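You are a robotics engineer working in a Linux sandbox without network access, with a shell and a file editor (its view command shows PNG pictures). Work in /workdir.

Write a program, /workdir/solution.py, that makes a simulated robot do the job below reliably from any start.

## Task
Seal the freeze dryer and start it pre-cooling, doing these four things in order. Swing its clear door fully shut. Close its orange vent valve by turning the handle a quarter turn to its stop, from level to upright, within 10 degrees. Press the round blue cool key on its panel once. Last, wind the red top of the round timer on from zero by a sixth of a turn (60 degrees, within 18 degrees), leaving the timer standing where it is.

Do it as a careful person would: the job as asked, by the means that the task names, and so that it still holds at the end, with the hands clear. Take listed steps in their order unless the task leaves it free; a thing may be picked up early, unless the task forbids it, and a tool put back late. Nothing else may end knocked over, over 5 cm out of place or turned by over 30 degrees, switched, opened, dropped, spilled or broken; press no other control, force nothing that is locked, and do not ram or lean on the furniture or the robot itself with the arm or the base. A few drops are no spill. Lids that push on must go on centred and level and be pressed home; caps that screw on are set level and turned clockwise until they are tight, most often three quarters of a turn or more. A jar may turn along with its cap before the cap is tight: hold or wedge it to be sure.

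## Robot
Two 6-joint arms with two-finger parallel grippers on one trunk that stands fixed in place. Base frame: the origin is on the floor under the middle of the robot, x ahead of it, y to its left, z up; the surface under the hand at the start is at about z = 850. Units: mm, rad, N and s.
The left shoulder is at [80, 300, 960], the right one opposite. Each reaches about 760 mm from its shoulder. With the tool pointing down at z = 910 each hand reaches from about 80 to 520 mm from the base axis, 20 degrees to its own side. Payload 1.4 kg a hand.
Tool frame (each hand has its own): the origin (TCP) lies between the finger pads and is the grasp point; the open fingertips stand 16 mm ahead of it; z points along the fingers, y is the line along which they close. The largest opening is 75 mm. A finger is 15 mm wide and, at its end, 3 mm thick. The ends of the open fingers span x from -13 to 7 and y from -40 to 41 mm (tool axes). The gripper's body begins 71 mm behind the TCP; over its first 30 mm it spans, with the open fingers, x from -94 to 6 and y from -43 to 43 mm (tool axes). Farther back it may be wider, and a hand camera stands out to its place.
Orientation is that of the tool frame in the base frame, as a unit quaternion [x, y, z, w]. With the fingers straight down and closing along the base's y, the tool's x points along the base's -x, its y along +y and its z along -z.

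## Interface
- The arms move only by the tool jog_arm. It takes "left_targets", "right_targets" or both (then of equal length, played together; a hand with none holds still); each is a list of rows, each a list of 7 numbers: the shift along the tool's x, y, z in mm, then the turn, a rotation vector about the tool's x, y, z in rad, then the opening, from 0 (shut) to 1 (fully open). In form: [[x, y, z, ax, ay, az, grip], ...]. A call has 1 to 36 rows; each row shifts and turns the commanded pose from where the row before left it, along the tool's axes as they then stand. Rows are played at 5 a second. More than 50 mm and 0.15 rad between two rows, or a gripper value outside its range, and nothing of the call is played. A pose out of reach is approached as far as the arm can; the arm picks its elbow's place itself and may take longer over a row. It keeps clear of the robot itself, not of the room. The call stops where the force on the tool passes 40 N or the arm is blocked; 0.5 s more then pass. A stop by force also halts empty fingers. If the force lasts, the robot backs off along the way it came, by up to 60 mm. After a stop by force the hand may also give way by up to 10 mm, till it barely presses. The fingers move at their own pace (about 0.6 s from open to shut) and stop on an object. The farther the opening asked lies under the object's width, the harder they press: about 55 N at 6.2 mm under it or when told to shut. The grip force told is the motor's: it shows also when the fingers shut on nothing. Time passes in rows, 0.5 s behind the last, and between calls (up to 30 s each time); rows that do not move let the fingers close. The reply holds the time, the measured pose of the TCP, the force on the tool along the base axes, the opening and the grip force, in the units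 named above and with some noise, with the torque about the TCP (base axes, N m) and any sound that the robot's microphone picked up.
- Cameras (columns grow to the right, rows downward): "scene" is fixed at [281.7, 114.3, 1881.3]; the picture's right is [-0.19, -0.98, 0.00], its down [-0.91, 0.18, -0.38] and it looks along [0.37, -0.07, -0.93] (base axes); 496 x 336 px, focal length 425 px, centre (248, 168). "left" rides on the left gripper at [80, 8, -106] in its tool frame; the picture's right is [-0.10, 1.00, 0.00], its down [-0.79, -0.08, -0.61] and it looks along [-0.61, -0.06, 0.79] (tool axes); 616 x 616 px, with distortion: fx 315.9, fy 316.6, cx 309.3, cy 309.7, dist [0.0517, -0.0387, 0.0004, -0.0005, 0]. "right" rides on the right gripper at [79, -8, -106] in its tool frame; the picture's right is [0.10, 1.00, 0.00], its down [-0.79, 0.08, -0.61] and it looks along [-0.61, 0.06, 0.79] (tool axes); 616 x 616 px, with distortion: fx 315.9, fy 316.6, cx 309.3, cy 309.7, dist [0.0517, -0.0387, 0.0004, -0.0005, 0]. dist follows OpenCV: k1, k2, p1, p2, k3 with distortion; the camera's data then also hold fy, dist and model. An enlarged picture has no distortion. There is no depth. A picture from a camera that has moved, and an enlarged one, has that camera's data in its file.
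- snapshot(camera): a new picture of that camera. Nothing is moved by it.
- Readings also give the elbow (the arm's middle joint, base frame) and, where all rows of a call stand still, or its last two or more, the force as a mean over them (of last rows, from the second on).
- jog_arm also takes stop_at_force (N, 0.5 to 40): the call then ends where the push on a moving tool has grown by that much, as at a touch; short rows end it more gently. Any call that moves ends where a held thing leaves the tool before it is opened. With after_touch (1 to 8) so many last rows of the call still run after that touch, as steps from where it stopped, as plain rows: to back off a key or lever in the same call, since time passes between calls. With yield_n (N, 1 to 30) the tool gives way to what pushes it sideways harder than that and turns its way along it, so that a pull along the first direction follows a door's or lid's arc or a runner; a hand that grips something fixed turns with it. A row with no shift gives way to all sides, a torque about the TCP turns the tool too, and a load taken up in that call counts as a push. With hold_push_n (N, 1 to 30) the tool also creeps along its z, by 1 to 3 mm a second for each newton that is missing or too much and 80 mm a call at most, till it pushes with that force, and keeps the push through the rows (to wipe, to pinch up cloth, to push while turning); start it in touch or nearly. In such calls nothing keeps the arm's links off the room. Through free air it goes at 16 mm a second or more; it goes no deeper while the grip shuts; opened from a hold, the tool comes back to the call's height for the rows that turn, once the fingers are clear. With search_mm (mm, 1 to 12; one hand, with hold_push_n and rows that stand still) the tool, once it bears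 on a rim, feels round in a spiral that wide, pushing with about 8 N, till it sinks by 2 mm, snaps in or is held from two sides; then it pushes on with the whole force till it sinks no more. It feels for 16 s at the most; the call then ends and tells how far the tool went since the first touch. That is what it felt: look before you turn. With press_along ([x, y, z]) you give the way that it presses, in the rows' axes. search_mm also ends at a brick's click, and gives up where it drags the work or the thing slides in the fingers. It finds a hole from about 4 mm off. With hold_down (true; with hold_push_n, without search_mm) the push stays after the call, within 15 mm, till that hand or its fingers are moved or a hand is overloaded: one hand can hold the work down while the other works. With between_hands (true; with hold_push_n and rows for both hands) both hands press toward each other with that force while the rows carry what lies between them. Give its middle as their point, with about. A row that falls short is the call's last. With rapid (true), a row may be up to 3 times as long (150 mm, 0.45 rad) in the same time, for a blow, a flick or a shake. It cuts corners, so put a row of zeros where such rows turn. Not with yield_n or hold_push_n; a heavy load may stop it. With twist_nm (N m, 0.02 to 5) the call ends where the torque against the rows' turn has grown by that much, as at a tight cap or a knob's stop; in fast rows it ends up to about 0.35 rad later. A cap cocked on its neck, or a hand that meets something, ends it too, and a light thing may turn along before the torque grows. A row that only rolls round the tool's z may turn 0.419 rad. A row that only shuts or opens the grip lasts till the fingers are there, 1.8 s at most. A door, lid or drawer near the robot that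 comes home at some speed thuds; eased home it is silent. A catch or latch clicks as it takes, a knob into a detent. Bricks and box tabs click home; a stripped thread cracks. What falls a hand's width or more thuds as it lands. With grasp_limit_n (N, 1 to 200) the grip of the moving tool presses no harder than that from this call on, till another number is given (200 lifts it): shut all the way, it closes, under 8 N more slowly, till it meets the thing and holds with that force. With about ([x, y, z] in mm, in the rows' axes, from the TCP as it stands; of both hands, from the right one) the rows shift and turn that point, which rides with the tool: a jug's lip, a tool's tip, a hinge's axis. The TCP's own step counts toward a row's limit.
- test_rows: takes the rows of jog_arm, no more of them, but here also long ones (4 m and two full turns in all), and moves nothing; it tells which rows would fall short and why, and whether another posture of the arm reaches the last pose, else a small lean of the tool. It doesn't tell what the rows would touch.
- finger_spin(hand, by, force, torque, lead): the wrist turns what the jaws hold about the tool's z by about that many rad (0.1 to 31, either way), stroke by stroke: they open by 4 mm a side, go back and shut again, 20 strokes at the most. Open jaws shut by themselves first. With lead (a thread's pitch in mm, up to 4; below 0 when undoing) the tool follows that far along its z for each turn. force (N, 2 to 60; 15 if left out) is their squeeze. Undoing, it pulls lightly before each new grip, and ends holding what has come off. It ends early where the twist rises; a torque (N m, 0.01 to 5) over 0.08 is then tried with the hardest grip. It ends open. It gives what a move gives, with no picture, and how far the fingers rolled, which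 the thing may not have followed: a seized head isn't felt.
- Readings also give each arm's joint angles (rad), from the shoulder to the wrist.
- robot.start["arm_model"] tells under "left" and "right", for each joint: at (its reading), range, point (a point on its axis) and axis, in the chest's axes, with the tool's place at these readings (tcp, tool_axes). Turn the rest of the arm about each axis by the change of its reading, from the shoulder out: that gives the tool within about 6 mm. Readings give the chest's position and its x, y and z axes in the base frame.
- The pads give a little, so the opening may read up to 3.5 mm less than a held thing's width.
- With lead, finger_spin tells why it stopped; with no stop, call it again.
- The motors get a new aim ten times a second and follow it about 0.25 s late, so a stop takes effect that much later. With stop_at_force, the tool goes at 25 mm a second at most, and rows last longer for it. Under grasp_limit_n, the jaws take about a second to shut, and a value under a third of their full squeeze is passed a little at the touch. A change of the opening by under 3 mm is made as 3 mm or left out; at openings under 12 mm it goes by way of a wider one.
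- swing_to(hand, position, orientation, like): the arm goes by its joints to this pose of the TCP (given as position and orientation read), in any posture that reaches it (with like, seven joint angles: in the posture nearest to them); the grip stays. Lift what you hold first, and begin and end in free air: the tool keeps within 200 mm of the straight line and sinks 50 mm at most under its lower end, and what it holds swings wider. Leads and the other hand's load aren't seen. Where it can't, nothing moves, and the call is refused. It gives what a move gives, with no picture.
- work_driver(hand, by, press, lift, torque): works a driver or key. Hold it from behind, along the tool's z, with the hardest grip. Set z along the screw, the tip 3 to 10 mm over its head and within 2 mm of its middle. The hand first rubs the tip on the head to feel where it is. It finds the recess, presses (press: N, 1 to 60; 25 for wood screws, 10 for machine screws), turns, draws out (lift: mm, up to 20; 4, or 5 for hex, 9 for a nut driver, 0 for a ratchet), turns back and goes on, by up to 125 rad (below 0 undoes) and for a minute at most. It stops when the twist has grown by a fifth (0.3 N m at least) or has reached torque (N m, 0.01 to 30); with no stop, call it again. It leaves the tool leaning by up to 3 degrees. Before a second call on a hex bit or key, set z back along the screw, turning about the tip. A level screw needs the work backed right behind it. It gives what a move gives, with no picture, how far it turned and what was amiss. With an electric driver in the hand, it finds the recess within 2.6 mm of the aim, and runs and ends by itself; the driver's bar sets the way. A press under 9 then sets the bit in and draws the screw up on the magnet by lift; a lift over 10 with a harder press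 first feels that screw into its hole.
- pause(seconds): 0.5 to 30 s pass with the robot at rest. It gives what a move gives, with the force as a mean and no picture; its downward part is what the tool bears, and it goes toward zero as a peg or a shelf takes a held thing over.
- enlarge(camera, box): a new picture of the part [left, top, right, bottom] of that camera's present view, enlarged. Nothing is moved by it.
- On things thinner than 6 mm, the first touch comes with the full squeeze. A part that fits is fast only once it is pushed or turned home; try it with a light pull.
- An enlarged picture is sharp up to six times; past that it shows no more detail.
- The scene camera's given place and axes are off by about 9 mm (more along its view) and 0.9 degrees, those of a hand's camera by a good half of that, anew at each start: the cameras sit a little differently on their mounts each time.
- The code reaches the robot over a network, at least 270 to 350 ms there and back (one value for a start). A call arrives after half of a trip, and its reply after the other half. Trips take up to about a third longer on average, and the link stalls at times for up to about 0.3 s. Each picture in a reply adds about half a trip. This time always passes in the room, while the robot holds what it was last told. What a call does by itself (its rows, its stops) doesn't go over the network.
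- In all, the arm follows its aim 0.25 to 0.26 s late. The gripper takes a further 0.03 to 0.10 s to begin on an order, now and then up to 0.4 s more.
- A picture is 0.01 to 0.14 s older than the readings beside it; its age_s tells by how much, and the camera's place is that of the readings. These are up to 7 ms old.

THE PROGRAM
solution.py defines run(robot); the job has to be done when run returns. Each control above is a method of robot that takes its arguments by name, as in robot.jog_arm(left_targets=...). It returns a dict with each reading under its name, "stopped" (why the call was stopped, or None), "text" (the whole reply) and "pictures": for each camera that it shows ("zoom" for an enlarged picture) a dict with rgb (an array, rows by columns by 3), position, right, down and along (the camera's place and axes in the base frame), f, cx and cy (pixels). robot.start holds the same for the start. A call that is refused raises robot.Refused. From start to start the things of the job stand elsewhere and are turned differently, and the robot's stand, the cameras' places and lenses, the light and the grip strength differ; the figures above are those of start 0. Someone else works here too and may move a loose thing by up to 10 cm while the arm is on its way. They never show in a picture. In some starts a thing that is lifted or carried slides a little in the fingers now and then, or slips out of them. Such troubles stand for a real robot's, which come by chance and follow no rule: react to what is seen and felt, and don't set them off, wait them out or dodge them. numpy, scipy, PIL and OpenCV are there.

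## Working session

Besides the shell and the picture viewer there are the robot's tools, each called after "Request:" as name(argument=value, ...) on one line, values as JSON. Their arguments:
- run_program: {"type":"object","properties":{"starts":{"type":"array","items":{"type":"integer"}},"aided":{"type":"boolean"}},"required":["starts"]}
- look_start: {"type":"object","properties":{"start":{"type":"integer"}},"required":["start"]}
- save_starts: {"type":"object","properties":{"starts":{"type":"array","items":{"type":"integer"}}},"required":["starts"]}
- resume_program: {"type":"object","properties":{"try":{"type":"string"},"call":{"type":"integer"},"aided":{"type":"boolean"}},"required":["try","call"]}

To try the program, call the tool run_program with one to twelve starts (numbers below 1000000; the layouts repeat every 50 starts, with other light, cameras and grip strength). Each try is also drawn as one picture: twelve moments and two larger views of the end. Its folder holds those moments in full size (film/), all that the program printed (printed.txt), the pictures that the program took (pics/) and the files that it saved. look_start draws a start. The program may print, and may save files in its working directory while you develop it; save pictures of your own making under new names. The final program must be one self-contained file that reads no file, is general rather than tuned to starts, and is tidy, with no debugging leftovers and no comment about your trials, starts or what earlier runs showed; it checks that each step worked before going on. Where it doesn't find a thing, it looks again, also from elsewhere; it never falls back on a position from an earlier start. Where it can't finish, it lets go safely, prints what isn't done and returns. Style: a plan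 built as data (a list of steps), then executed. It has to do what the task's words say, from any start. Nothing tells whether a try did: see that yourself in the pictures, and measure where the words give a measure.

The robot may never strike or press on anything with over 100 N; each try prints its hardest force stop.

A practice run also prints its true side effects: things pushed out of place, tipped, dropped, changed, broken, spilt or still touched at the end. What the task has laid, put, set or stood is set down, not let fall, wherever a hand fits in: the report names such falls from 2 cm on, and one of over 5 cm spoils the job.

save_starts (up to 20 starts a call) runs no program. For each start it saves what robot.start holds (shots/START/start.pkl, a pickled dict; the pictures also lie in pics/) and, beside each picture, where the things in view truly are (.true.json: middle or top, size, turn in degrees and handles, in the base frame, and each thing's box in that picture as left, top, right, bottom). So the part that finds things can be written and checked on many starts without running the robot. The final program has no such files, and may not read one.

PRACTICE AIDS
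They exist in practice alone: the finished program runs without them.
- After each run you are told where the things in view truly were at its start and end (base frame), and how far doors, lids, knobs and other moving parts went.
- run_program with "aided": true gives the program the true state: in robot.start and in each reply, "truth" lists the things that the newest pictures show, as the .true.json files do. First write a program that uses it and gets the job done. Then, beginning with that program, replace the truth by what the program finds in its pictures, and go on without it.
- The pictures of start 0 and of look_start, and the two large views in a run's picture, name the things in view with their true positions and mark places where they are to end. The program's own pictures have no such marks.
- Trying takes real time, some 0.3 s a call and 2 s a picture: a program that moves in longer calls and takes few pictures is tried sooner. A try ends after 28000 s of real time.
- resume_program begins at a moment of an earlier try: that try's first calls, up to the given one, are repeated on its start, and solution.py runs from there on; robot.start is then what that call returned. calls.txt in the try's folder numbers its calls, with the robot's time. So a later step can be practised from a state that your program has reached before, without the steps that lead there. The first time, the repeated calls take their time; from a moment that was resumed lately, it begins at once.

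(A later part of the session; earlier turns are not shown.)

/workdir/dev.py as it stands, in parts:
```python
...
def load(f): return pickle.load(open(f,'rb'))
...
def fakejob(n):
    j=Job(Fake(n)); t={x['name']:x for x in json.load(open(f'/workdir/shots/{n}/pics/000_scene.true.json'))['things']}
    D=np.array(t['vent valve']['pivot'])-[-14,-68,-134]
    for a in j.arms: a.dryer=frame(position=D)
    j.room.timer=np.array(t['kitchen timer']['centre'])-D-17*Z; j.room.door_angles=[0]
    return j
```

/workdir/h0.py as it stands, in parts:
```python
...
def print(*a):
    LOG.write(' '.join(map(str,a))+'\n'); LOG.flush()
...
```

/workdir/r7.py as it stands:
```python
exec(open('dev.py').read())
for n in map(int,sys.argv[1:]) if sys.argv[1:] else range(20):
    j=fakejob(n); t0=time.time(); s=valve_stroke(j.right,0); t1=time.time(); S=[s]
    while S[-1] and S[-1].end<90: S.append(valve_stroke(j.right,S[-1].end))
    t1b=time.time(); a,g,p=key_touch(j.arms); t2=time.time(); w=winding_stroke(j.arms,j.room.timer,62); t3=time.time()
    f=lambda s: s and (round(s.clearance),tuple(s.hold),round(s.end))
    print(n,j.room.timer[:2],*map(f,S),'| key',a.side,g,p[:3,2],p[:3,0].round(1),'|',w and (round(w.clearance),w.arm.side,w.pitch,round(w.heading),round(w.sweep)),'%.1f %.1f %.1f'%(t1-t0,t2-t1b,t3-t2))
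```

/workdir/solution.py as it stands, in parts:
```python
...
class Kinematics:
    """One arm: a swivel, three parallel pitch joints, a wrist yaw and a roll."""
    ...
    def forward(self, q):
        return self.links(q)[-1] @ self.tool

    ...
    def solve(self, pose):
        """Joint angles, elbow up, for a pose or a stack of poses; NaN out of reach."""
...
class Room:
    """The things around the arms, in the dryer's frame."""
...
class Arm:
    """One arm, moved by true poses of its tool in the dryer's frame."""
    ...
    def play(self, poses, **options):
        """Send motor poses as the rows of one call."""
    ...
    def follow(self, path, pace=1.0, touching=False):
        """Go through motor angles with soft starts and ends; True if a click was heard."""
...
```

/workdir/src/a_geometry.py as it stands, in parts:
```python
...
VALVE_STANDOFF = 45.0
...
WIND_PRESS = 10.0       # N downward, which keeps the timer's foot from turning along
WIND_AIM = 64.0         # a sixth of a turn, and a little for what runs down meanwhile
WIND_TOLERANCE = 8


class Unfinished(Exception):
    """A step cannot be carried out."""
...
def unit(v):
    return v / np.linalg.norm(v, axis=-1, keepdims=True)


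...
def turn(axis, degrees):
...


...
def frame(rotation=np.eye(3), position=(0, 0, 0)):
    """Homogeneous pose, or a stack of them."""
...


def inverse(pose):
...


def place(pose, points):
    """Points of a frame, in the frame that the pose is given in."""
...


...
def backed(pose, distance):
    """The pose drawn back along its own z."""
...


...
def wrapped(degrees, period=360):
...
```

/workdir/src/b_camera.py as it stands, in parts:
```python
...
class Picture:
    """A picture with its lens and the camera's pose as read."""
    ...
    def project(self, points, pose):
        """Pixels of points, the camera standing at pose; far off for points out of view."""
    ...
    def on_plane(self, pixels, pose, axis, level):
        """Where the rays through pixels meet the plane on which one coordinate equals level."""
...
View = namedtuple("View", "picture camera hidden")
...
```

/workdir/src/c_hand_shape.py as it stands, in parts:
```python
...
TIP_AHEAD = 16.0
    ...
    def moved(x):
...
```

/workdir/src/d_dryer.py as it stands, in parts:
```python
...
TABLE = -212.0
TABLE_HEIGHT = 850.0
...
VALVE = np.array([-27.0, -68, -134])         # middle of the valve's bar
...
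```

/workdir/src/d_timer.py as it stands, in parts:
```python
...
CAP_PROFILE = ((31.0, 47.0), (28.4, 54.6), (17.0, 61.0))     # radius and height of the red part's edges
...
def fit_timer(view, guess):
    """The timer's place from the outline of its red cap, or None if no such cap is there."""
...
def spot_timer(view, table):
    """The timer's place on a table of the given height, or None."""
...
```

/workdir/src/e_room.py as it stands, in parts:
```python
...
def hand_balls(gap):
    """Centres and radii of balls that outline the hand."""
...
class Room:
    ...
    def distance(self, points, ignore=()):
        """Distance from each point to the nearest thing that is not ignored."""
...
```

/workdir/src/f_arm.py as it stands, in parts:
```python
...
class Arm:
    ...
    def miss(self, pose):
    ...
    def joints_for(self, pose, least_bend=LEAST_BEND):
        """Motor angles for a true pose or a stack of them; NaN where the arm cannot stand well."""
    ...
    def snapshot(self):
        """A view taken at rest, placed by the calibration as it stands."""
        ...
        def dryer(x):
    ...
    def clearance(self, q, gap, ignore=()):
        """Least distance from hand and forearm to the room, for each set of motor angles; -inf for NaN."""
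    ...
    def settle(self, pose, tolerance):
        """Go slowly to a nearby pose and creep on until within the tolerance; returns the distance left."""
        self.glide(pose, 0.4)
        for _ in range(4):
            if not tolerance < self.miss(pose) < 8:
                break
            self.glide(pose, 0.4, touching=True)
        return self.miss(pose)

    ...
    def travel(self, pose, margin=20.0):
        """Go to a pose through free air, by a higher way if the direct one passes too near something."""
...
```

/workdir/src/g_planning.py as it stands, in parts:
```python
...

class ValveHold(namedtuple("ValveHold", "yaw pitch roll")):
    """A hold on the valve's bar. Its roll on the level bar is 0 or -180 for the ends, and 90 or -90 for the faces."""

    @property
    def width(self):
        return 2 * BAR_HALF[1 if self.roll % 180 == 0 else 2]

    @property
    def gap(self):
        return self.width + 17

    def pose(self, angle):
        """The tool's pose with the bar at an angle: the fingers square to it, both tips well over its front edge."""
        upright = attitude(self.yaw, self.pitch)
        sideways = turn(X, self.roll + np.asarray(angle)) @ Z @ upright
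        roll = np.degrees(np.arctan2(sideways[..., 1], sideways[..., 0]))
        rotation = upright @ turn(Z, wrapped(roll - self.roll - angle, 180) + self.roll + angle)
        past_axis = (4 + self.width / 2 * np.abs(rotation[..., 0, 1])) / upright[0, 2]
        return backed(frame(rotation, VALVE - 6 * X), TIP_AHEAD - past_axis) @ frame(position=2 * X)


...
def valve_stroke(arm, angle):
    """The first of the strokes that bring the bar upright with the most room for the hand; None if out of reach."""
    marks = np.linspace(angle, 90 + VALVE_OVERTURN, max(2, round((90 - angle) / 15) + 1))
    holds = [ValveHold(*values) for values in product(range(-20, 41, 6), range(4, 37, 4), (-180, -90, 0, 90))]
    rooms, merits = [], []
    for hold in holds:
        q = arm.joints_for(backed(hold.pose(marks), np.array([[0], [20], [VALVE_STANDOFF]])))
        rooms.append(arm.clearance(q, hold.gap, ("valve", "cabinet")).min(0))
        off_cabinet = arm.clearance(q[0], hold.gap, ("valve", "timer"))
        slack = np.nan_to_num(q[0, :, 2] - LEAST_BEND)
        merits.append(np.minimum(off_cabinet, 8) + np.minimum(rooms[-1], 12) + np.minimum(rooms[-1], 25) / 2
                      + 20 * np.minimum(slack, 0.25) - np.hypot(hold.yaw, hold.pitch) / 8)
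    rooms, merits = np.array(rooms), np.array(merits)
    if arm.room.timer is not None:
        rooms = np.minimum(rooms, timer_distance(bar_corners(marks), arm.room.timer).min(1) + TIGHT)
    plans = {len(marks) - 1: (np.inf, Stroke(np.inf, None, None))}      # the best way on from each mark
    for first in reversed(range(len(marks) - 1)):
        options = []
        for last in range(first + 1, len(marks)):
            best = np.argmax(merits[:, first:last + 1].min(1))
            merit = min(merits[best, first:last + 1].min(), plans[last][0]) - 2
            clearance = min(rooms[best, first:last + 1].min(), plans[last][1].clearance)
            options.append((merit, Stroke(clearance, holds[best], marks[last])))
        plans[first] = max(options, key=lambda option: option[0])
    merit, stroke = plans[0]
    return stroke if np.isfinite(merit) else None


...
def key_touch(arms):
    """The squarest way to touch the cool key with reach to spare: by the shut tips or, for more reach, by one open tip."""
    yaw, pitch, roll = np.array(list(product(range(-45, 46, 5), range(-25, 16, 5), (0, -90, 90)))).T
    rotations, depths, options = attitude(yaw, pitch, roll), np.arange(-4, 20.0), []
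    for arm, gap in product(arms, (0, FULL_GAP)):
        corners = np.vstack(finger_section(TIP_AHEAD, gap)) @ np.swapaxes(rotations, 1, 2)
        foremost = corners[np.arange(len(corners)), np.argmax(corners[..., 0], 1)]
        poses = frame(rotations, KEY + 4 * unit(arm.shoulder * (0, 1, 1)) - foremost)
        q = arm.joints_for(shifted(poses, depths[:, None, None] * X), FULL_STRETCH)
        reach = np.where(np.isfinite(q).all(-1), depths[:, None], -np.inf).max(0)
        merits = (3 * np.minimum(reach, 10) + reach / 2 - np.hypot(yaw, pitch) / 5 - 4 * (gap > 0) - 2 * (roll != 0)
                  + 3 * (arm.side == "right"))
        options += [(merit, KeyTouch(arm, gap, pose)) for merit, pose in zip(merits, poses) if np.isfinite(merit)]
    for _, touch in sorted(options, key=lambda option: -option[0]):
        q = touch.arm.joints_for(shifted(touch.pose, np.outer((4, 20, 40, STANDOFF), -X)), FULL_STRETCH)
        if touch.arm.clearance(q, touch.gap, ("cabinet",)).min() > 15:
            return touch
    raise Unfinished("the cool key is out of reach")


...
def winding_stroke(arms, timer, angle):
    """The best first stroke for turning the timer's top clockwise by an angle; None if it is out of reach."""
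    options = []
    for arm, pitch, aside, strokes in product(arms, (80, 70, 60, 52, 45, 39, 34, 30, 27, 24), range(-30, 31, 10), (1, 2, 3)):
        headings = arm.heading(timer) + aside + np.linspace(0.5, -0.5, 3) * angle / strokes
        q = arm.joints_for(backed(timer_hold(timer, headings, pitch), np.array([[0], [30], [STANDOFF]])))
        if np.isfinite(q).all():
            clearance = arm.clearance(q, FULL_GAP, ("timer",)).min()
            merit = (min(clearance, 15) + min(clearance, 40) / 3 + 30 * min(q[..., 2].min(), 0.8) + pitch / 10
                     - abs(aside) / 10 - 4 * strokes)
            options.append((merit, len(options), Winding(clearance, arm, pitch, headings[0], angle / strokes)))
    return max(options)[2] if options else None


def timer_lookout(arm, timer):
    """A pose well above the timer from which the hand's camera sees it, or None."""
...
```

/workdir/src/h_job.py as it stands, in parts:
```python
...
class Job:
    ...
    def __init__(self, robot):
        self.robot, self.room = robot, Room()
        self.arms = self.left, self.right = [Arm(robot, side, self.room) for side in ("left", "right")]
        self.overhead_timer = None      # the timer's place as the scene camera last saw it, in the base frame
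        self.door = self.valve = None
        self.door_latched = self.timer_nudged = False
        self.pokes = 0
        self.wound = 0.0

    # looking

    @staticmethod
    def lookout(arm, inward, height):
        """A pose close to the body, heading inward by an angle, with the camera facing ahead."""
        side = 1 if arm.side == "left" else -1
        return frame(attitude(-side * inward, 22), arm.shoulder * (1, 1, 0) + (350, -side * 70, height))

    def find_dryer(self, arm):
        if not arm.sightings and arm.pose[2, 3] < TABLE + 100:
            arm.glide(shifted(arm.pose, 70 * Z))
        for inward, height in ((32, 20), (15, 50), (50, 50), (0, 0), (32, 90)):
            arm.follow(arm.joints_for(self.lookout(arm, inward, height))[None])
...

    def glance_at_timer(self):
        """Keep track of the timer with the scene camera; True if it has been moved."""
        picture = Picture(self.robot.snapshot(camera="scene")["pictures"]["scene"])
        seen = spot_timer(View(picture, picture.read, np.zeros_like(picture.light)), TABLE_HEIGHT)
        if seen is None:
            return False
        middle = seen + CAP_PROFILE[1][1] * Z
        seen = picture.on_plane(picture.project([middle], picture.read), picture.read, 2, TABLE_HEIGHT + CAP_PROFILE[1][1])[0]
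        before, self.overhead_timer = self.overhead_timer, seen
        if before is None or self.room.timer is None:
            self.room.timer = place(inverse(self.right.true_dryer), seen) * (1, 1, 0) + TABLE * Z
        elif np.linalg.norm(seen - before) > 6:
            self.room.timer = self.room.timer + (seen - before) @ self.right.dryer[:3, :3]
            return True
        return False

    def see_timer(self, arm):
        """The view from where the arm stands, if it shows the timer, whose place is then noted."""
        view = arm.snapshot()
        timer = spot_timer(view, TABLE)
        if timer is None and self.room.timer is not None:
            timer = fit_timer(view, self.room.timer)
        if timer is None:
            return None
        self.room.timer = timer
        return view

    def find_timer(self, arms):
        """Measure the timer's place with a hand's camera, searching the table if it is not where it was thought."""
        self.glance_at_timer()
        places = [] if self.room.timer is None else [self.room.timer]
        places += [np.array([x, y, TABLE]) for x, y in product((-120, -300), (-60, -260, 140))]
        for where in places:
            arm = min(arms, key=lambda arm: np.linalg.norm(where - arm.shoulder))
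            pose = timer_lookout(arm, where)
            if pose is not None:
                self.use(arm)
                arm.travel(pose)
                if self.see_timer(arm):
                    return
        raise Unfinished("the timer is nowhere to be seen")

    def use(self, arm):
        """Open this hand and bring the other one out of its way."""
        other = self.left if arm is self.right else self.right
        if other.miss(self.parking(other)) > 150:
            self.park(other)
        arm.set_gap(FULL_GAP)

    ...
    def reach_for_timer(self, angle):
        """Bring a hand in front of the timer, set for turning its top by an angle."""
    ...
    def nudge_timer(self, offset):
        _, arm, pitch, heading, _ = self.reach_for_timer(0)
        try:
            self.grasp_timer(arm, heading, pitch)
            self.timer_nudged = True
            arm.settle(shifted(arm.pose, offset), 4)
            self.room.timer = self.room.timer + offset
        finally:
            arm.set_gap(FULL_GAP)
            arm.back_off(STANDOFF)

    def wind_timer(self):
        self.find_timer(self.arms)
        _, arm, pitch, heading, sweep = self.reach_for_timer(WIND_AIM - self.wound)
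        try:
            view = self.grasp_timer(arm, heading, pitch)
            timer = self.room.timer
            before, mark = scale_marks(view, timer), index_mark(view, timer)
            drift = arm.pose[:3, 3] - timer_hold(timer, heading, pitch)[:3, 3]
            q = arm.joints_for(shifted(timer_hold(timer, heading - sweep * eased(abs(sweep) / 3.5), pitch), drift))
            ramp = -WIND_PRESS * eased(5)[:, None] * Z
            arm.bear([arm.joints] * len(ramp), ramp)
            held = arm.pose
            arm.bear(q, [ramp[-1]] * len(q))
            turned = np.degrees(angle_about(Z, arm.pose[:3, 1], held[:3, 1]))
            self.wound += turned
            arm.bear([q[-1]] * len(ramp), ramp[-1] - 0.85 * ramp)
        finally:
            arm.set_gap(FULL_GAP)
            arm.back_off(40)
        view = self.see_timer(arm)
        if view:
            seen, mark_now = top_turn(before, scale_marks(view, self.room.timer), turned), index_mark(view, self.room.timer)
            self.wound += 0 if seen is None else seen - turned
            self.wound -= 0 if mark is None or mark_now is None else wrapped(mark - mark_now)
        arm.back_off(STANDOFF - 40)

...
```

```bash
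cd /workdir && head -3 runs/025_start0/printed.txt; cat src/[a-f]_*.py > solution.py && cat >> solution.py <<'E'

np.set_printoptions(precision=3, suppress=True, linewidth=200)
def run(robot):
  for side in ('left','right'):
    a=Arm(robot,side,Room()); k=a.kinematics
    def show(tag):
        r=a.reply; q=np.array(r[side+'_joint angles'])[Kinematics.JOINTS]
        print(side[0],tag,q[1:4],'F %.0f'%r[side+'_ft_force'][0],'STOP' if r['stopped'] else '')
    def Q(b): return np.array([-0.2,1.2-(b-0.498)*0.49,b,-0.3-(b-0.498)*0.51,1.57,0])
    def swing(q):
        p=k.forward(q)
        try: a.reply=robot.swing_to(hand=side,position=list(map(float,p[:3,3])),orientation=list(map(float,Rotation.from_matrix(p[:3,:3]).as_quat())),like=list(map(float,np.insert(q,2,0)))); a.aim=p
        except robot.Refused as e: print('refused',e)
    a.follow(np.array([a.joints+[0,-0.2,0.1,0,0,0],Q(0.9)])); a.follow(Q(0.55)[None],0.3)
    for b in (0.42,0.34):
        try: a.play(k.forward(np.linspace(k.solve(a.aim),Q(b),11)[1:]))
        except Unfinished: show('%.2f'%b); break
        show('%.2f'%b)
    swing(Q(0.8)); swing(Q(0.34)); show('swing'); swing(Q(1.2))
E
```

```text
[-2.583 -1.536  0.035 -1.536  0.035 -2.059] [3.019 2.059 3.054 1.536 3.107 2.059]
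0.6 q [ 1.222  0.607 -0.232] ik 0.604 aim [ 1.239  0.595 -0.221] z 1042.0 F -10 []
0.50 q [ 1.278  0.508 -0.18 ] ik 0.506 aim [ 1.29   0.492 -0.167] z 1036.6 F -13 []
```

Request:
run_program(starts=[0,4,13], aided=true)

```text
start 0: the program ran to its end; ended at 45 s after 13 calls; force stops 1, the hardest at 40 N; side effects: none; picture: runs/026_start0/film.png
truly, at the start (base frame, mm): freeze dryer door middle [700.0, 179.0, 1030.0], turned to 40.0 degrees (shut 0.0, open 115.0); vent valve middle [775.0, -100.0, 928.0], turned to 90.0 degrees (shut 0.0, open 90.0); cool key middle [796.0, -32.0, 1062.0], slid to -0.0 (shut 0.0, open 2.0); dial middle [657.0, 19.0, 898.0], turned to 0.0 degrees (shut 0.0, open 355.0); kitchen timer middle [657.0, 19.0, 867.0], turned -146.0 degrees; left cupboard door middle [429.0, 264.0, 460.0], turned to 0.0 degrees (shut 0.0, open 108.0)
truly, at the end (base frame, mm): freeze dryer door middle [700.0, 179.0, 1030.0], turned to 40.0 degrees (shut 0.0, open 115.0); vent valve middle [775.0, -100.0, 928.0], turned to 90.0 degrees (shut 0.0, open 90.0); cool key middle [796.0, -32.0, 1062.0], slid to -0.0 (shut 0.0, open 2.0); dial middle [657.0, 19.0, 898.0], turned to 0.0 degrees (shut 0.0, open 355.0); bent steel adapter middle [821.0, 652.0, 863.0], turned 107.0 degrees; sponge middle [940.0, -400.0, 866.0]; empty glass vial middle [930.0, -304.0, 874.0], turned -90.0 degrees; vacuum key middle [796.0, -94.0, 1062.0], slid to -0.0 (shut 0.0, open 2.0); empty glass vial middle [930.0, -270.0, 874.0], turned -90.0 degrees; empty glass vial middle [930.0, -236.0, 874.0], turned -90.0 degrees; empty glass vial middle [970.0, -304.0, 874.0], turned -90.0 degrees; empty vial tray middle [950.0, -270.0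, 861.0], turned -90.0 degrees; short-port rubber valve middle [985.0, 729.0, 869.0], turned -119.0 degrees; valve knob middle [1025.0, 700.0, 869.0], turned to 0.0 degrees (shut 0.0, open 180.0); empty glass vial middle [970.0, -270.0, 874.0], turned -90.0 degrees; empty glass vial middle [970.0, -236.0, 874.0], turned -90.0 degrees
truly, parts that move: freeze dryer door turns from 0 (shut) to 115 (open) degrees: 40 at the start, 40 to 40 on the way, 40 at the end; vent valve turns from 0 (shut) to 90 (open) degrees: 90 at the start, 90 to 90 on the way, 90 at the end; cool key slides from 0 (shut) to 2 (open) mm: -0 at the start, -0 to -0 on the way, -0 at the end; dial turns from 0 (shut) to 355 (open) degrees: 0 at the start, 0 to 0 on the way, 0 at the end; left cupboard door turns from 0 (shut) to 108 (open) degrees: 0 at the start, 0 to 0 on the way, 0 at the end; valve knob turns from 0 (shut) to 180 (open) degrees: 0 at the start, 0 to 0 on the way, 0 at the end; vacuum key slides from 0 (shut) to 2 (open) mm: -0 at the start, -0 to -0 on the way, -0 at the end
l 0.42 [ 1.244  0.475 -0.25 ] F 15 STOP
l swing [ 1.237  0.391 -0.257] F -11 
r 0.42 [ 1.255  0.415 -0.251] F 11 
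r 0.34 [ 1.292  0.353 -0.218] F 7 
r swing [ 1.285  0.347 -0.208] F 3

start 4: the program ran to its end; ended at 48 s after 14 calls; force stops 0; side effects: none; picture: runs/026_start4/film.png
truly, at the start (base frame, mm): freeze dryer door middle [650.0, 179.0, 1030.0], turned to 40.0 degrees (shut 0.0, open 115.0); vent valve middle [724.0, -100.0, 928.0], turned to 90.0 degrees (shut 0.0, open 90.0); cool key middle [746.0, -32.0, 1062.0], slid to -0.0 (shut 0.0, open 2.0); dial middle [373.0, -140.0, 898.0], turned to 0.0 degrees (shut 0.0, open 355.0); kitchen timer middle [373.0, -140.0, 867.0], turned -33.0 degrees; vacuum key middle [746.0, -94.0, 1062.0], slid to -0.0 (shut 0.0, open 2.0); freeze dryer power switch middle [743.0, -20.0, 920.0], turned to -11.0 degrees (shut 11.0, open -11.0)
truly, at the end (base frame, mm): freeze dryer door middle [650.0, 179.0, 1030.0], turned to 40.0 degrees (shut 0.0, open 115.0); vent valve middle [724.0, -100.0, 928.0], turned to 90.0 degrees (shut 0.0, open 90.0); cool key middle [746.0, -32.0, 1062.0], slid to -0.0 (shut 0.0, open 2.0); dial middle [373.0, -140.0, 898.0], turned to 0.0 degrees (shut 0.0, open 355.0); sponge middle [890.0, -400.0, 866.0]; empty glass vial middle [880.0, -304.0, 874.0], turned -90.0 degrees; bent steel adapter middle [771.0, 652.0, 863.0], turned 107.0 degrees; empty glass vial middle [880.0, -270.0, 874.0], turned -90.0 degrees; empty glass vial middle [920.0, -304.0, 874.0], turned -90.0 degrees; empty vial tray middle [900.0, -270.0, 861.0], turned -90.0 degrees; empty glass vial middle [880.0, -236.0, 874.0], turned -90.0 degrees; empty glass vial middle [920.0, -270.0, 874.0], turned -90.0 degrees; vacuum key middle [746.0, -94.0, 1062.0], slid to -0.0 (shut 0.0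, open 2.0); spray bottle middle [1060.0, -300.0, 985.0], turned -90.0 degrees; valve knob middle [975.0, 700.0, 869.0], turned to 0.0 degrees (shut 0.0, open 180.0); spray bottle trigger middle [1060.0, -263.0, 1075.0], turned to -0.0 degrees (shut 0.0, open 20.0)
truly, parts that move: freeze dryer door turns from 0 (shut) to 115 (open) degrees: 40 at the start, 40 to 40 on the way, 40 at the end; vent valve turns from 0 (shut) to 90 (open) degrees: 90 at the start, 90 to 90 on the way, 90 at the end; cool key slides from 0 (shut) to 2 (open) mm: -0 at the start, -0 to -0 on the way, -0 at the end; dial turns from 0 (shut) to 355 (open) degrees: 0 at the start, 0 to 0 on the way, 0 at the end; vacuum key slides from 0 (shut) to 2 (open) mm: -0 at the start, -0 to -0 on the way, -0 at the end; freeze dryer power switch turns from 11 (shut) to -11 (open) degrees: -11 at the start, -11 to -11 on the way, -11 at the end; valve knob turns from 0 (shut) to 180 (open) degrees: 0 at the start, 0 to 0 on the way, 0 at the end; spray bottle trigger turns from 0 (shut) to 20 (open) degrees: -0 at the start, -0 to -0 on the way, -0 at the end
l 0.42 [ 1.234  0.407 -0.253] F -10 
l 0.34 [ 1.258  0.356 -0.227] F -6 
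l swing [ 1.267  0.351 -0.227] F -8 
r 0.42 [ 1.23   0.429 -0.269] F -2 
r 0.34 [ 1.264  0.37  -0.23 ] F 1 
r swing [ 1.278  0.347 -0.211] F 5

start 13: the program ran to its end; ended at 49 s after 14 calls; force stops 0; side effects: none; picture: runs/026_start13/film.png
truly, at the start (base frame, mm): freeze dryer door middle [700.0, 179.0, 1030.0], turned to 40.0 degrees (shut 0.0, open 115.0); vent valve middle [775.0, -100.0, 928.0], turned to 90.0 degrees (shut 0.0, open 90.0); cool key middle [796.0, -32.0, 1062.0], slid to -0.0 (shut 0.0, open 2.0); dial middle [657.0, -149.0, 898.0], turned to 0.0 degrees (shut 0.0, open 355.0); kitchen timer middle [657.0, -149.0, 867.0], turned 32.0 degrees; left cupboard door middle [429.0, 264.0, 460.0], turned to 0.0 degrees (shut 0.0, open 108.0); right cupboard door middle [429.0, -164.0, 460.0], turned to 0.0 degrees (shut 0.0, open 108.0)
truly, at the end (base frame, mm): freeze dryer door middle [700.0, 179.0, 1030.0], turned to 40.0 degrees (shut 0.0, open 115.0); vent valve middle [775.0, -100.0, 928.0], turned to 90.0 degrees (shut 0.0, open 90.0); cool key middle [796.0, -32.0, 1062.0], slid to -0.0 (shut 0.0, open 2.0); dial middle [657.0, -149.0, 898.0], turned to 0.0 degrees (shut 0.0, open 355.0); sponge middle [940.0, -400.0, 866.0]; bent steel adapter middle [821.0, 652.0, 863.0], turned 107.0 degrees; empty glass vial middle [930.0, -304.0, 874.0], turned -90.0 degrees; empty glass vial middle [930.0, -270.0, 874.0], turned -90.0 degrees; empty glass vial middle [970.0, -304.0, 874.0], turned -90.0 degrees; empty vial tray middle [950.0, -270.0, 861.0], turned -90.0 degrees; empty glass vial middle [930.0, -236.0, 874.0], turned -90.0 degrees; empty glass vial middle [970.0, -270.0, 874.0],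 turned -90.0 degrees; vacuum key middle [796.0, -94.0, 1062.0], slid to -0.0 (shut 0.0, open 2.0); black flask cap middle [878.0, 737.0, 890.0], turned -116.0 degrees; empty glass vial middle [970.0, -236.0, 874.0], turned -90.0 degrees; kitchen timer middle [657.0, -149.0, 867.0], turned 32.0 degrees
truly, parts that move: freeze dryer door turns from 0 (shut) to 115 (open) degrees: 40 at the start, 40 to 40 on the way, 40 at the end; vent valve turns from 0 (shut) to 90 (open) degrees: 90 at the start, 90 to 90 on the way, 90 at the end; cool key slides from 0 (shut) to 2 (open) mm: -0 at the start, -0 to -0 on the way, -0 at the end; dial turns from 0 (shut) to 355 (open) degrees: 0 at the start, 0 to 0 on the way, 0 at the end; left cupboard door turns from 0 (shut) to 108 (open) degrees: 0 at the start, 0 to 0 on the way, 0 at the end; right cupboard door turns from 0 (shut) to 108 (open) degrees: 0 at the start, 0 to 0 on the way, 0 at the end; valve knob turns from 0 (shut) to 180 (open) degrees: 0 at the start, 0 to 0 on the way, 0 at the end; vacuum key slides from 0 (shut) to 2 (open) mm: -0 at the start, -0 to -0 on the way, -0 at the end
l 0.42 [ 1.227  0.422 -0.264] F -9 
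l 0.34 [ 1.243  0.387 -0.244] F -6 
l swing [ 1.25   0.354 -0.241] F 2 
r 0.42 [ 1.23   0.412 -0.257] F 1 
r 0.34 [ 1.265  0.346 -0.218] F -4 
r swing [ 1.269  0.323 -0.213] F -4
```

```bash
cd /workdir && awk '/== shut/{f=1} /== close/{print; exit} f' runs/023_start13/log.txt | grep -v "^ *[0-9]* look" | cut -c1-150; python - <<'E'
exec(open('/workdir/dev.py').read())
for s in (13,11):
  print([(f[-6:-4],load(f)[4]['kitchen timer']['centre'][:2]) for f in sorted(glob.glob(f'runs/023_start{s}/v*.pkl'))])
E
```

```text
   77 == shut the door True (0.0 90.0 -0.0 0.0 (657.0 -149.0) 32.0)
   84 travel r [-170.1 -110.5  -20.6] F [-6.4 -1.3 -1.5] gap 75.2 bend 1.34  err [-0.1 -0.5 -0.6  0.4  0.6  1. ]
   84 valve_angle 1.0 
   84 spot_timer None 
   84 spot_timer None 
   92 travel r [-223.4 -129.   -30.8] F [0.5 0.7 0.6] gap 75.2 bend 0.88  err [ 1.4  0.5 -0.4 -0.5 -0.5 -1.7]
   92 spot_timer [-142.2 -118.1 -211.9] 
   92 valve_stroke (0.9 (-2 16 0) 64.3) 1.6s
   92 valve_stroke (-0.1 (34 16 -90) 80.2) 1.6s
   92 valve_stroke (2.0 (16 24 -90) 16.8) 1.5s
   92 valve_stroke (6.9 (40 16 -90) 64.3) 1.5s
   92 valve_stroke (10.5 (-2 16 0) 64.3) 1.6s
   92 valve_stroke (11.1 (4 20 0) 64.3) 1.6s
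   92 valve_stroke (3.9 (4 32 90) 16.8) 1.5s
   92 valve_stroke (6.2 (34 16 -90) 80.2) 1.6s
   92 valve_stroke (11.1 (34 16 -90) 64.3) 1.5s
   92 valve_stroke (12.1 (4 16 0) 64.3) 1.5s
   92 valve_stroke (13.3 (4 20 0) 64.3) 1.6s
   92 timer_nudge [ -0. -20.   0.] 15.4s
   92 winding_stroke (41.1 right 45 14.1 0.0) 
  115 travel r [-197.7 -130.5 -100.3] F [5.  2.1 1.7] gap 75.2 bend 1.24  err [ 1.   1.9  1.6  0.3 -0.6 -0.5]
  115 spot_timer [-141.  -118.  -209.8] 
  115 spot_timer [-141.6 -118.  -210. ] 
  129 settle r [-147.6 -119.5 -152.7] F [-12.8  -3.2  -1.7] gap 75.2 bend 0.98  err [-1.  -0.3  0.4  0.3 -0.2  0.4]
  131 grip r [-145.7 -119.2 -151.9] F [-4.2 -0.4  0.4] gap 60.8 bend 0.96 
  134 settle r [-145.8 -140.3 -151.2] F [-2.3  0.3 -1.2] gap 60.8 bend 1.01  err [-0.1 -1.   0.7  0.7 -0.   0.3]
  141 back_off r [-195.  -155.1  -98.6] F [6.1 2.  0.5] gap 74.8 bend 1.26 
  143 travel r [-171.2 -109.3  -20.6] F [ 2.7  0.2 -0.1] gap 74.8 bend 1.35  err [-1.2  0.7 -0.6 -0.1  0.4  0.1]
  143 valve_angle 0.0 
  143 spot_timer None 
  143 spot_timer None 
  152 travel r [-221.7 -157.1  -27.9] F [-3.5 -0.2 -1.3] gap 74.8 bend 0.91  err [ 1.5 -1.3  0.4  0.5 -0.7 -1.3]
  152 spot_timer [-142.4 -137.2 -213.1] 
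  152 valve_stroke (11.0 (4 20 0) 64.0) 1.5s
  162 travel r [ -84.7  -70.3 -114.7] F [-1.  -0.7  1.7] gap 60.8 bend 1.03  err [ 0.6  1.3  2.3  1.2 -1.1 -0. ]
  162 spot_timer None 
  169 settle r [ -64.4  -69.7 -123. ] F [-8.1 -3.2 -0.4] gap 60.8 bend 0.83  err [-0.6  0.4  1.9  1.2 -1.4 -1.5]
  175 settle r [ -42.9  -69.5 -131.5] F [-6.3 -1.8  1.2] gap 60.8 bend 0.47  err [ 0.2 -0.7  1.   0.2 -0.3 -0.2]
  177 grip r [ -42.5  -71.8 -141.2] F [-3.2 -0.4  0. ] gap 44.8 bend 0.47 
  184 follow r [ -41.3  -62.8 -134.9] F [1.5 0.1 0.5] gap 47.6 bend 0.80 
  191 back_off r [ -80.8  -69.7 -119.8] F [ 7.2  2.1 -1.1] gap 60.8 bend 1.19 
  198 travel r [-171.6 -109.3  -18.7] F [ 2.7  1.6 -0.5] gap 74.8 bend 1.34  err [-1.6  0.7  1.3  0.   1.2  0.3]
  198 valve_angle 60.0 
  198 spot_timer None 
  198 spot_timer None 
  206 travel r [-221.8 -155.   -32.9] F [-6.6 -1.4 -3.3] gap 74.8 bend 0.94  err [ 2.2  0.3 -1.3  0.5 -0.1  0.8]
  206 spot_timer [-142.  -136.6 -212.7] 
  206 valve_stroke (11.3 (4 20 -180) 96.0) 1.3s
  218 travel r [ -80.3  -72.8 -115.1] F [-7.  -1.7  1.5] gap 60.8 bend 1.16  err [-0.5  0.3  0.8  0.2 -0.6 -1.1]
  218 spot_timer [ 665.4 -160.2  833.6] 
  218 spot_timer [ 667.8 -162.   825.8] 
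  218 spot_timer [ 667.  -161.4  828.6] 
  231 travel r [-225.4 -171.5  -31.7] F [ 0.9 -0.2  2.3] gap 74.8 bend 0.98  err [ 0.2  0.  -0.5 -0.7  0.5 -1. ]
  231 spot_timer [-140.  -135.8 -214.9] 
  231 valve_stroke (10.3 (4 20 -180) 96.0) 1.2s
  243 travel r [ -79.5  -73.5 -113.3] F [-8.1 -2.6  1.3] gap 60.8 bend 1.15  err [ 0.2 -0.4  2.6  0.  -0.7 -1.9]
  243 spot_timer [ 665.4 -160.3  833.5] 
  249 settle r [ -58.2  -72.2 -123.7] F [-7.8 -2.4  0.5] gap 60.8 bend 0.97  err [ 0.  -0.7  0.1 -1.1 -0.1 -0.6]
  254 settle r [ -37.3  -71.2 -131.3] F [-8.8 -4.6  1.6] gap 60.8 bend 0.72  err [ 0.3 -1.1  0.  -1.   0.9 -0.7]
  256 grip r [ -36.   -71.1 -130.9] F [2.1 1.  0.8] gap 48.0 bend 0.73 
  261 follow r [ -35.4  -71.1 -131.5] F [ 0.1 -0.   1. ] gap 49.2 bend 0.43 
  269 back_off r [ -78.2  -74.6 -122.1] F [ 7.3  2.5 -0.7] gap 61.2 bend 1.03 
  276 travel r [-170.9 -110.1  -22.7] F [2.6 1.6 0.2] gap 75.2 bend 1.34  err [-0.9 -0.1 -2.7 -1.7  1.7 -0.7]
  276 valve_angle 90.0 
  276 == close the vent valve True (0.0 -0.0 -0.0 0.0 (657.0 -168.0) 32.0)
[('01', [657.0, -149.0]), ('02', [657.0, -149.0]), ('03', [657.0, -149.0]), ('04', [657.0, -149.0]), ('05', [657.0, -149.0]), ('06', [657.0, -149.0]), ('07', [657.0, -149.0]), ('08', [657.0, -168.0]), ('09', [657.0, -168.0]), ('10', [657.0, -168.0]), ('11', [657.0, -168.0]), ('12', [657.0, -168.0]), ('13', [657.0, -168.0]), ('14', [657.0, -168.0]), ('15', [657.0, -168.0]), ('16', [657.0, -168.0]), ('17', [657.0, -168.0]), ('18', [657.0, -168.0]), ('19', [657.0, -168.0]), ('20', [657.0, -168.0]), ('21', [657.0, -168.0]), ('22', [657.0, -168.0]), ('23', [662.0, -165.0])]
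[('01', [691.0, 11.0]), ('02', [691.0, 11.0]), ('03', [691.0, 11.0]), ('04', [691.0, 10.0]), ('05', [691.0, 10.0]), ('06', [691.0, 10.0]), ('07', [691.0, 10.0]), ('08', [691.0, 10.0]), ('09', [691.0, 10.0]), ('10', [691.0, 10.0]), ('11', [691.0, 10.0]), ('12', [691.0, 10.0]), ('13', [691.0, 10.0]), ('14', [691.0, 10.0]), ('15', [691.0, 10.0]), ('16', [691.0, 10.0]), ('17', [691.0, 10.0]), ('18', [689.0, 9.0]), ('19', [689.0, 9.0]), ('20', [689.0, 9.0]), ('21', [690.0, 15.0]), ('22', [690.0, 15.0]), ('23', [690.0, 15.0]), ('24', [690.0, 15.0]), ('25', [693.0, 20.0])]
```

```bash
cd /workdir && awk '/== press/{f=1} f' runs/023_start11/log.txt | cut -c1-150
```

```text
  230 == press the cool key True (0.0 -0.0 -0.0 0.4 (691.0 10.0) 130.0)
  230 spot_timer [670.9  16.9 856.1] 
  237 travel r [-196.8    0.8  -42.8] F [-5.3 -3.2 -2.4] gap 74.8 bend 0.91  err [ 1.4  1.5  0.4 -0.4 -0.3  0.7]
  237 spot_timer [-109.4   45.9 -209.1] 
  237 winding_stroke (24.9 right 30 43.2 32.0) 
  243 travel r [-162.1   -3.8 -120.3] F [-3.  -1.3  0.4] gap 74.8 bend 1.25  err [-0.5 -0.7 -3.3 -1.4  2.1 -0.7]
  243 spot_timer [-104.2   50.  -208.6] 
  243 spot_timer None 
  260 settle r [-111.9   48.  -162.6] F [ 7.3  2.4 -0.2] gap 74.8 bend 0.69  err [-0.6 -0.4 -8.3 -0.5  2.  -0.9]
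  265 back_off r [-137.7   24.2 -143.4] F [14.4  6.1 -0.1] gap 74.8 bend 1.02 
  265 spot_timer [678.1  17.3 822.5] 
  268 travel r [-193.6    6.7  -39.1] F [9.6 4.  2.1] gap 74.8 bend 0.85  err [ 1.  -0.1  4.3  1.5 -0.9  0.2]
  268 spot_timer [-111.5   44.5 -207.5] 
  268 winding_stroke (26.5 right 30 43.2 32.0) 
  274 travel r [-164.4   -3.6 -115.6] F [4.6 2.7 0. ] gap 74.8 bend 1.27  err [-0.7  0.9 -0.2  0.   0.5 -0.2]
  274 spot_timer [-109.    45.7 -207.9] 
  274 spot_timer None 
  295 settle r [-116.    43.9 -154.9] F [8.3 3.8 0.8] gap 74.8 bend 0.77  err [-0.6 -0.7 -0.9 -0.2  0.4 -0. ]
  297 grip r [-115.3   43.9 -152.6] F [-3.3 -0.6 -0.5] gap 60.5 bend 0.76 
  297 index_mark None 
  300 bear r [-112.8   44.9 -158.1] F [-9.1 -4.2  6.6] gap 60.5 bend 0.77 
  304 bear r [-114.    49.8 -157.4] F [-3.2 -1.4  7.8] gap 60.5 bend 0.77 
  306 bear r [-113.7   47.8 -152.7] F [-4.1 -2.2 -0.4] gap 60.5 bend 0.74 
  314 back_off r [-155.2   36.7 -152.1] F [-6.6 -4.2 -1.4] gap 75.1 bend 1.17 
  314 spot_timer None 
  314 top_turn None 
  314 index_mark None 
  320 back_off r [-185.2   30.3 -135.1] F [ 6.3  4.  -0.2] gap 75.1 bend 1.36 
  320 spot_timer [669.6  22.6 857. ] 
  331 travel r [-406.1 -289.    22.1] F [2.3 0.  2.3] gap 75.1 bend 2.25  err [-1.4  1.4  2.1 -0.4 -1.6  0.7]
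  343 travel l [-190.    97.9  -40.5] F [-2.4  2.8 -0.9] gap 74.5 bend 0.80  err [-1.8  0.8 -1.3  0.5  0.4 -0.1]
  343 spot_timer [-110.9   39.8 -205.6] 
  343 winding_stroke (28.4 right 30 43.3 32.9) 
  357 travel l [-425.5  357.    22.6] F [1.5 0.7 2.4] gap 74.5 bend 2.27  err [-0.4  0.   2.6  0.2 -3.1 -0.7]
  368 travel r [-163.2   -9.  -113. ] F [-3.4 -2.1  0.3] gap 75.1 bend 1.29  err [-0.1  0.2  0.4  0.7 -2.3 -0.3]
  368 spot_timer [-110.4   54.1 -209.1] 
  368 spot_timer None 
  384 settle r [-113.5   52.  -153.8] F [-9.  -4.4 -0.4] gap 75.1 bend 0.69  err [ 0.3  0.2 -0.1  0.6 -0.1  0.2]
  385 grip r [-111.6   52.8 -153.2] F [-1.3 -0.2  1. ] gap 60.8 bend 0.68 
  385 index_mark None 
  388 bear r [-107.9   53.3 -158.3] F [-5.8 -1.8  8.1] gap 60.8 bend 0.70 
  392 bear r [-109.    57.3 -157.7] F [-0.4 -0.6  7.9] gap 60.8 bend 0.63 
  395 bear r [-109.2   55.5 -153. ] F [1.7 0.2 1. ] gap 60.8 bend 0.61 
  401 back_off r [-149.3   46.6 -143.3] F [7.2 4.5 1.4] gap 74.8 bend 0.99 
  401 spot_timer None 
  407 back_off r [-178.3   42.2 -128.4] F [ 5.5  2.7 -0.1] gap 74.8 bend 1.19 
  407 == wind the timer True (0.0 -0.0 -0.0 58.7 (693.0 20.0) 129.0)
  408 travel l [-424.7  358.2   14.3] F [-3.2 -1.4 -4. ] gap 74.5 bend 2.27  err [ 0.4  1.1 -5.7 -0.4  2.8  0.4]
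  420 travel r [-405.5 -291.    24.6] F [2.1 0.3 1.7] gap 74.8 bend 2.24  err [-0.9 -0.6  4.6  0.5 -2.1  0.3]
```

```bash
cd /workdir && python - <<'E'
def sub(f,a,b,n=1):
    s=open(f).read(); assert s.count(a)>=1,(f,a); open(f,'w').write(s.replace(a,b) if n==0 else s.replace(a,b,n))
f='src/g_planning.py'
sub(f,'''class ValveHold(namedtuple("ValveHold", "yaw pitch roll")):
    """A hold on the valve's bar. Its roll on the level bar is 0 or -180 for the ends, and 90 or -90 for the faces."""
''','''class ValveHold(namedtuple("ValveHold", "yaw pitch roll along")):
    """A hold on the valve's bar, in its middle or some way along its rising half.

    The roll on the level bar is 0 or -180 for a hold on its ends, and 90 or -90 for one on its faces.
    """
''')
sub(f,'''        return backed(frame(rotation, VALVE - 6 * X), TIP_AHEAD - past_axis) @ frame(position=2 * X)
''','''        point = VALVE + turn(X, angle) @ (-6, self.along, 0)
        return backed(frame(rotation, point), TIP_AHEAD - past_axis) @ frame(position=2 * X)
''')
sub(f,'''    holds = [ValveHold(*values) for values in product(range(-20, 41, 6), range(4, 37, 4), (-180, -90, 0, 90))]
''','''    grips = (-180, 0), (-90, 0), (-90, 13), (0, 0), (90, 0)
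    holds = [ValveHold(yaw, pitch, *grip) for yaw, pitch, grip in product(range(-20, 47, 6), range(3, 34, 3), grips)]
''')
sub(f,"- np.hypot(hold.yaw, hold.pitch) / 8)","- np.hypot(hold.yaw, hold.pitch) / 8 - hold.along / 4)")
sub(f,'''    yaw, pitch, roll = np.array(list(product(range(-45, 46, 5), range(-25, 16, 5), (0, -90, 90)))).T
''','''    yaw, pitch, roll, aside = np.array(list(product(range(-45, 46, 3), range(-27, 0, 3), (0, -90, 90), (4, 8)))).T
''')
sub(f,"KEY + 4 * unit(arm.shoulder * (0, 1, 1)) - foremost","KEY + np.outer(aside, unit(arm.shoulder * (0, 1, 1))) - foremost")
sub(f,'''        merits = (3 * np.minimum(reach, 10) + reach / 2 - np.hypot(yaw, pitch) / 5 - 4 * (gap > 0) - 2 * (roll != 0)
                  + 3 * (arm.side == "right"))''','''        merits = (4 * np.minimum(reach, 9) + reach / 2 - np.hypot(yaw, pitch) / 5 - aside - 4 * (gap > 0)
                  - 2 * (roll != 0) + 3 * (arm.side == "right"))''')
sub(f,"np.arange(-4, 20.0), []","np.r_[-4:9:0.5, 9:20:2], []")
sub(f,'''    for arm, pitch, aside, strokes in product(arms, (80, 70, 60, 52, 45, 39, 34, 30, 27, 24), range(-30, 31, 10), (1, 2, 3)):
''','''    pitches, counts = (80, 70, 60, 52, 45, 39, 34, 30, 27, 24), range(1, max(2, 1 + int(abs(angle) / 20)))
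    for arm, pitch, aside, strokes in product(arms, pitches, range(-30, 31, 10), counts):
''')
sub('src/f_arm.py',"if not tolerance < self.miss(pose) < 8:","if not tolerance < self.miss(pose) < 12:")
sub('src/a_geometry.py',"WIND_AIM = 64.0 ","WIND_AIM = 62.0 ")
sub('src/a_geometry.py',"WIND_TOLERANCE = 8\n","WIND_TOLERANCE = 7\nFOOT_SLIP = 3.0         # by how much the timer's foot turns along in a stroke, where that cannot be seen\nRUN_DOWN = 0.1          # degrees a second: the timer makes one turn an hour\n")
f='src/h_job.py'; s=open(f).read()
s=s.replace('''        self.door = self.valve = None
        self.door_latched = self.timer_nudged = False
        self.pokes = 0
        self.wound = 0.0
''','''        self.door = self.valve = None
        self.door_latched = self.timer_measured = self.timer_nudged = False
        self.pokes = 0
        self.wound_until = 0.0          # the time at which the timer will be back at zero

    @property
    def time(self):
        return max(arm.reply["time"] for arm in self.arms)

    @property
    def wound(self):
        return max(self.wound_until - self.time, 0) * RUN_DOWN

    @wound.setter
    def wound(self, angle):
        self.wound_until = self.time + angle / RUN_DOWN
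''')
a=s.index("    def glance_at_timer"); b=s.index("    def use(self")
s=s[:a]+'''    def glance_at_timer(self):
        """Keep track of the timer with the scene camera; True if it has been moved."""
        picture = Picture(self.robot.snapshot(camera="scene")["pictures"]["scene"])
        seen = spot_timer(View(picture, picture.read, np.zeros_like(picture.light)), TABLE_HEIGHT)
        if seen is None:
            return False
        rim = CAP_PROFILE[1][1]
        seen = picture.on_plane(picture.project([seen + rim * Z], picture.read), picture.read, 2, TABLE_HEIGHT + rim)[0]
        if self.overhead_timer is None:
            self.overhead_timer = seen
        if self.room.timer is None:
            self.room.timer = place(inverse(self.right.true_dryer), seen) * (1, 1, 0) + TABLE * Z
        shift = (seen - self.overhead_timer) @ self.right.dryer[:3, :3]
        if np.linalg.norm(shift) < 12:
            return False
        self.overhead_timer, self.room.timer, self.timer_measured = seen, self.room.timer + shift, False
        return True

    def see_timer(self, arm):
        """The view from where the arm stands, if it shows the timer, whose place is then noted."""
        view = arm.snapshot()
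        timer = spot_timer(view, TABLE)
        if timer is None and self.room.timer is not None:
            timer = fit_timer(view, self.room.timer)
        self.timer_measured = timer is not None
        if timer is None:
            return None
        if self.room.timer is not None and np.linalg.norm(timer - self.room.timer) > 8:
            self.overhead_timer = None
        self.room.timer = timer
        return view

    def find_timer(self, arms):
        """Measure the timer's place with a hand's camera, searching the table if it is not where it was thought."""
        self.glance_at_timer()
        if self.timer_measured:
            return
        places = [] if self.room.timer is None else [self.room.timer]
        places += [np.array([x, y, TABLE]) for x, y in product((-120, -300), (-60, -260, 140))]
        for where in places:
            arm = min(arms, key=lambda arm: np.linalg.norm(where - arm.shoulder))
            pose = timer_lookout(arm, where)
            if pose is not None:
                self.use(arm)
                arm.travel(pose)
                if self.see_timer(arm):
                    return
        raise Unfinished("the timer is nowhere to be seen")

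'''+s[b:]
s=s.replace('''            self.room.timer = self.room.timer + offset
''','''            self.room.timer, self.overhead_timer, self.timer_measured = self.room.timer + offset, None, False
''')
s=s.replace("self.reach_for_timer(WIND_AIM - self.wound)","self.reach_for_timer(WIND_AIM + FOOT_SLIP - self.wound)")
s=s.replace("            self.wound += turned\n","            self.wound += turned - FOOT_SLIP\n")
s=s.replace("self.wound -= 0 if mark is None or mark_now is None else wrapped(mark - mark_now)","self.wound += 0 if mark is None or mark_now is None else FOOT_SLIP - wrapped(mark - mark_now)")
open(f,'w').write(s)
E
python r7.py 0 2 5 7 10 13 15; python - <<'E'
exec(open('/workdir/dev.py').read())
for dx in (8,15,25,35):
    j=fakejob(13); j.right.dryer[0,3]+=dx
    S=[valve_stroke(j.right,0)]
    while S[-1] and S[-1].end<90: S.append(valve_stroke(j.right,S[-1].end))
    print(dx,[s and (round(s.clearance),tuple(s.hold),round(s.end)) for s in S])
E
```

```text
0 [-143.   51.] (25, (16, 21, -90, 0), 96) | key right 0 [ 1.   -0.05  0.05] [ 0.1  1.  -0. ] | (29, 'left', 34, 6, 62) 2.6 0.3 0.4
2 [-174. -135.] (24, (-8, 21, 0, 0), 64) (24, (-20, 21, -90, 0), 96) | key right 0 [1.   0.   0.05] [ 0.1  0.  -1. ] | (41, 'right', 60, 40, 62) 3.0 0.3 0.5
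5 [-390. -190.] (25, (10, 21, -90, 0), 96) | key left 0 [1.   0.   0.05] [ 0.1  0.  -1. ] | (41, 'right', 80, 62, 62) 2.6 0.3 0.9
7 [-199. -125.] (24, (-8, 21, 0, 0), 80) (24, (-2, 15, -180, 0), 96) | key right 0 [1.   0.   0.05] [ 0.1  0.  -1. ] | (41, 'right', 60, 47, 62) 2.9 0.3 0.7
10 [-150.  -94.] (19, (46, 24, -90, 0), 96) | key right 0 [1.   0.   0.05] [ 0.1  0.  -1. ] | (41, 'right', 52, 49, 62) 3.0 0.3 0.6
13 [-143. -117.] (3, (-8, 15, 0, 0), 64) (10, (-2, 27, 0, 0), 80) (10, (-8, 15, -90, 0), 96) | key right 0 [ 1.   -0.05  0.05] [ 0.1  1.  -0. ] | (41, 'right', 45, 45, 62) 2.6 0.3 0.4
15 [-50. -88.] (-1, (22, 18, 0, 0), 16) (-1, (-8, 12, -90, 13), 32) (-1, (-8, 9, -90, 13), 48) (-1, (-2, 15, -90, 13), 96) | key right 0 [1.   0.   0.05] [ 0.1  0.  -1. ] | (12, 'right', 30, 41, 31) 2.9 0.3 0.3
8 [(3, (-2, 18, 0, 0), 64), (6, (-2, 24, 0, 0), 80), (8, (-8, 9, -90, 13), 96)]
15 [(-1, (-2, 15, 0, 0), 64), (3, (-2, 21, 0, 0), 80), (4, (-2, 6, -180, 0), 96)]
25 [(-7, (22, 18, -90, 0), 32), (-7, (-2, 15, 0, 0), 80), (-7, (4, 3, -180, 0), 96)]
35 [(-15, (4, 9, 0, 0), 64), (-15, (16, 12, -180, 0), 96)]
```

```bash
cd /workdir && cat > r9.py <<'E'
exec(open('dev.py').read())
n=int(sys.argv[1]); j=fakejob(n); arm=j.right
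if len(sys.argv)>2: arm.dryer[0,3]+=float(sys.argv[2])
marks=np.array([0,32,48,64,80,96.])
for grip in ((-180,0),(-90,0),(-90,13),(0,0),(90,0)):
    holds=[ValveHold(y,p,*grip) for y in range(-30,51,4) for p in range(0,41,2)]; R=[];C=[]
    for h in holds:
        q=arm.joints_for(backed(h.pose(marks),np.array([[0],[20],[VALVE_STANDOFF]])))
        R.append(arm.clearance(q,h.gap,("valve","cabinet"))); C.append(arm.clearance(q[0],h.gap,("valve","timer")))
    R=np.array(R);C=np.array(C); M=np.where(C>1,R.min(1),-99); out=[]
    for k,m in enumerate(marks):
        i=M[:,k].argmax(); h=holds[i]
        if M[i,k]<-50: continue
        s=R[i,:,k].argmin(); P=backed(h.pose(m),[0,20,45][s]); B=hand_balls(h.gap); d=j.room.distance(place(P,B[:,:3]),('valve','cabinet'))-B[:,3]
        out.append('%d:%d%s s%d b%s%d'%(m,M[i,k],tuple(h[:2]),s,B[d.argmin(),:3].round().astype(int).tolist(),d.min()))
    print(grip,' | '.join(out).replace(', ',','))
E
python r9.py 13 8
```

```text
(-180, 0) 64:10(6,26) s1 b[6,54,-48]10 | 80:11(-6,4) s2 b[6,54,-48]11 | 96:16(-2,14) s1 b[-3,38,-80]16
(-90, 0) 0:19(-6,10) s0 b[85,8,-114]19 | 32:21(26,24) s0 b[-3,38,-80]21 | 48:18(34,20) s0 b[85,8,-114]18 | 64:8(42,14) s0 b[85,8,-114]8 | 80:5(-6,14) s0 b[85,-8,-114]5 | 96:17(-2,18) s0 b[85,-8,-114]17
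(-90, 13) 0:23(-2,14) s0 b[85,8,-114]23 | 32:23(34,20) s0 b[85,8,-114]23 | 48:19(42,14) s0 b[51,0,-114]19 | 64:10(46,10) s0 b[85,8,-114]10 | 80:10(-10,10) s0 b[85,8,-114]10 | 96:25(-6,16) s0 b[85,-8,-114]25
(0, 0) 0:11(-2,18) s0 b[85,-8,-114]11 | 32:18(14,22) s1 b[6,-54,-64]18 | 48:15(-18,14) s1 b[-23,-54,-48]15 | 64:13(-6,24) s1 b[-23,-54,-48]13 | 80:9(-6,26) s1 b[-52,-54,-48]9 | 96:0(10,26) s1 b[-52,-54,-48]0
(90, 0) 0:17(-10,28) s0 b[-58,-38,-80]17
```

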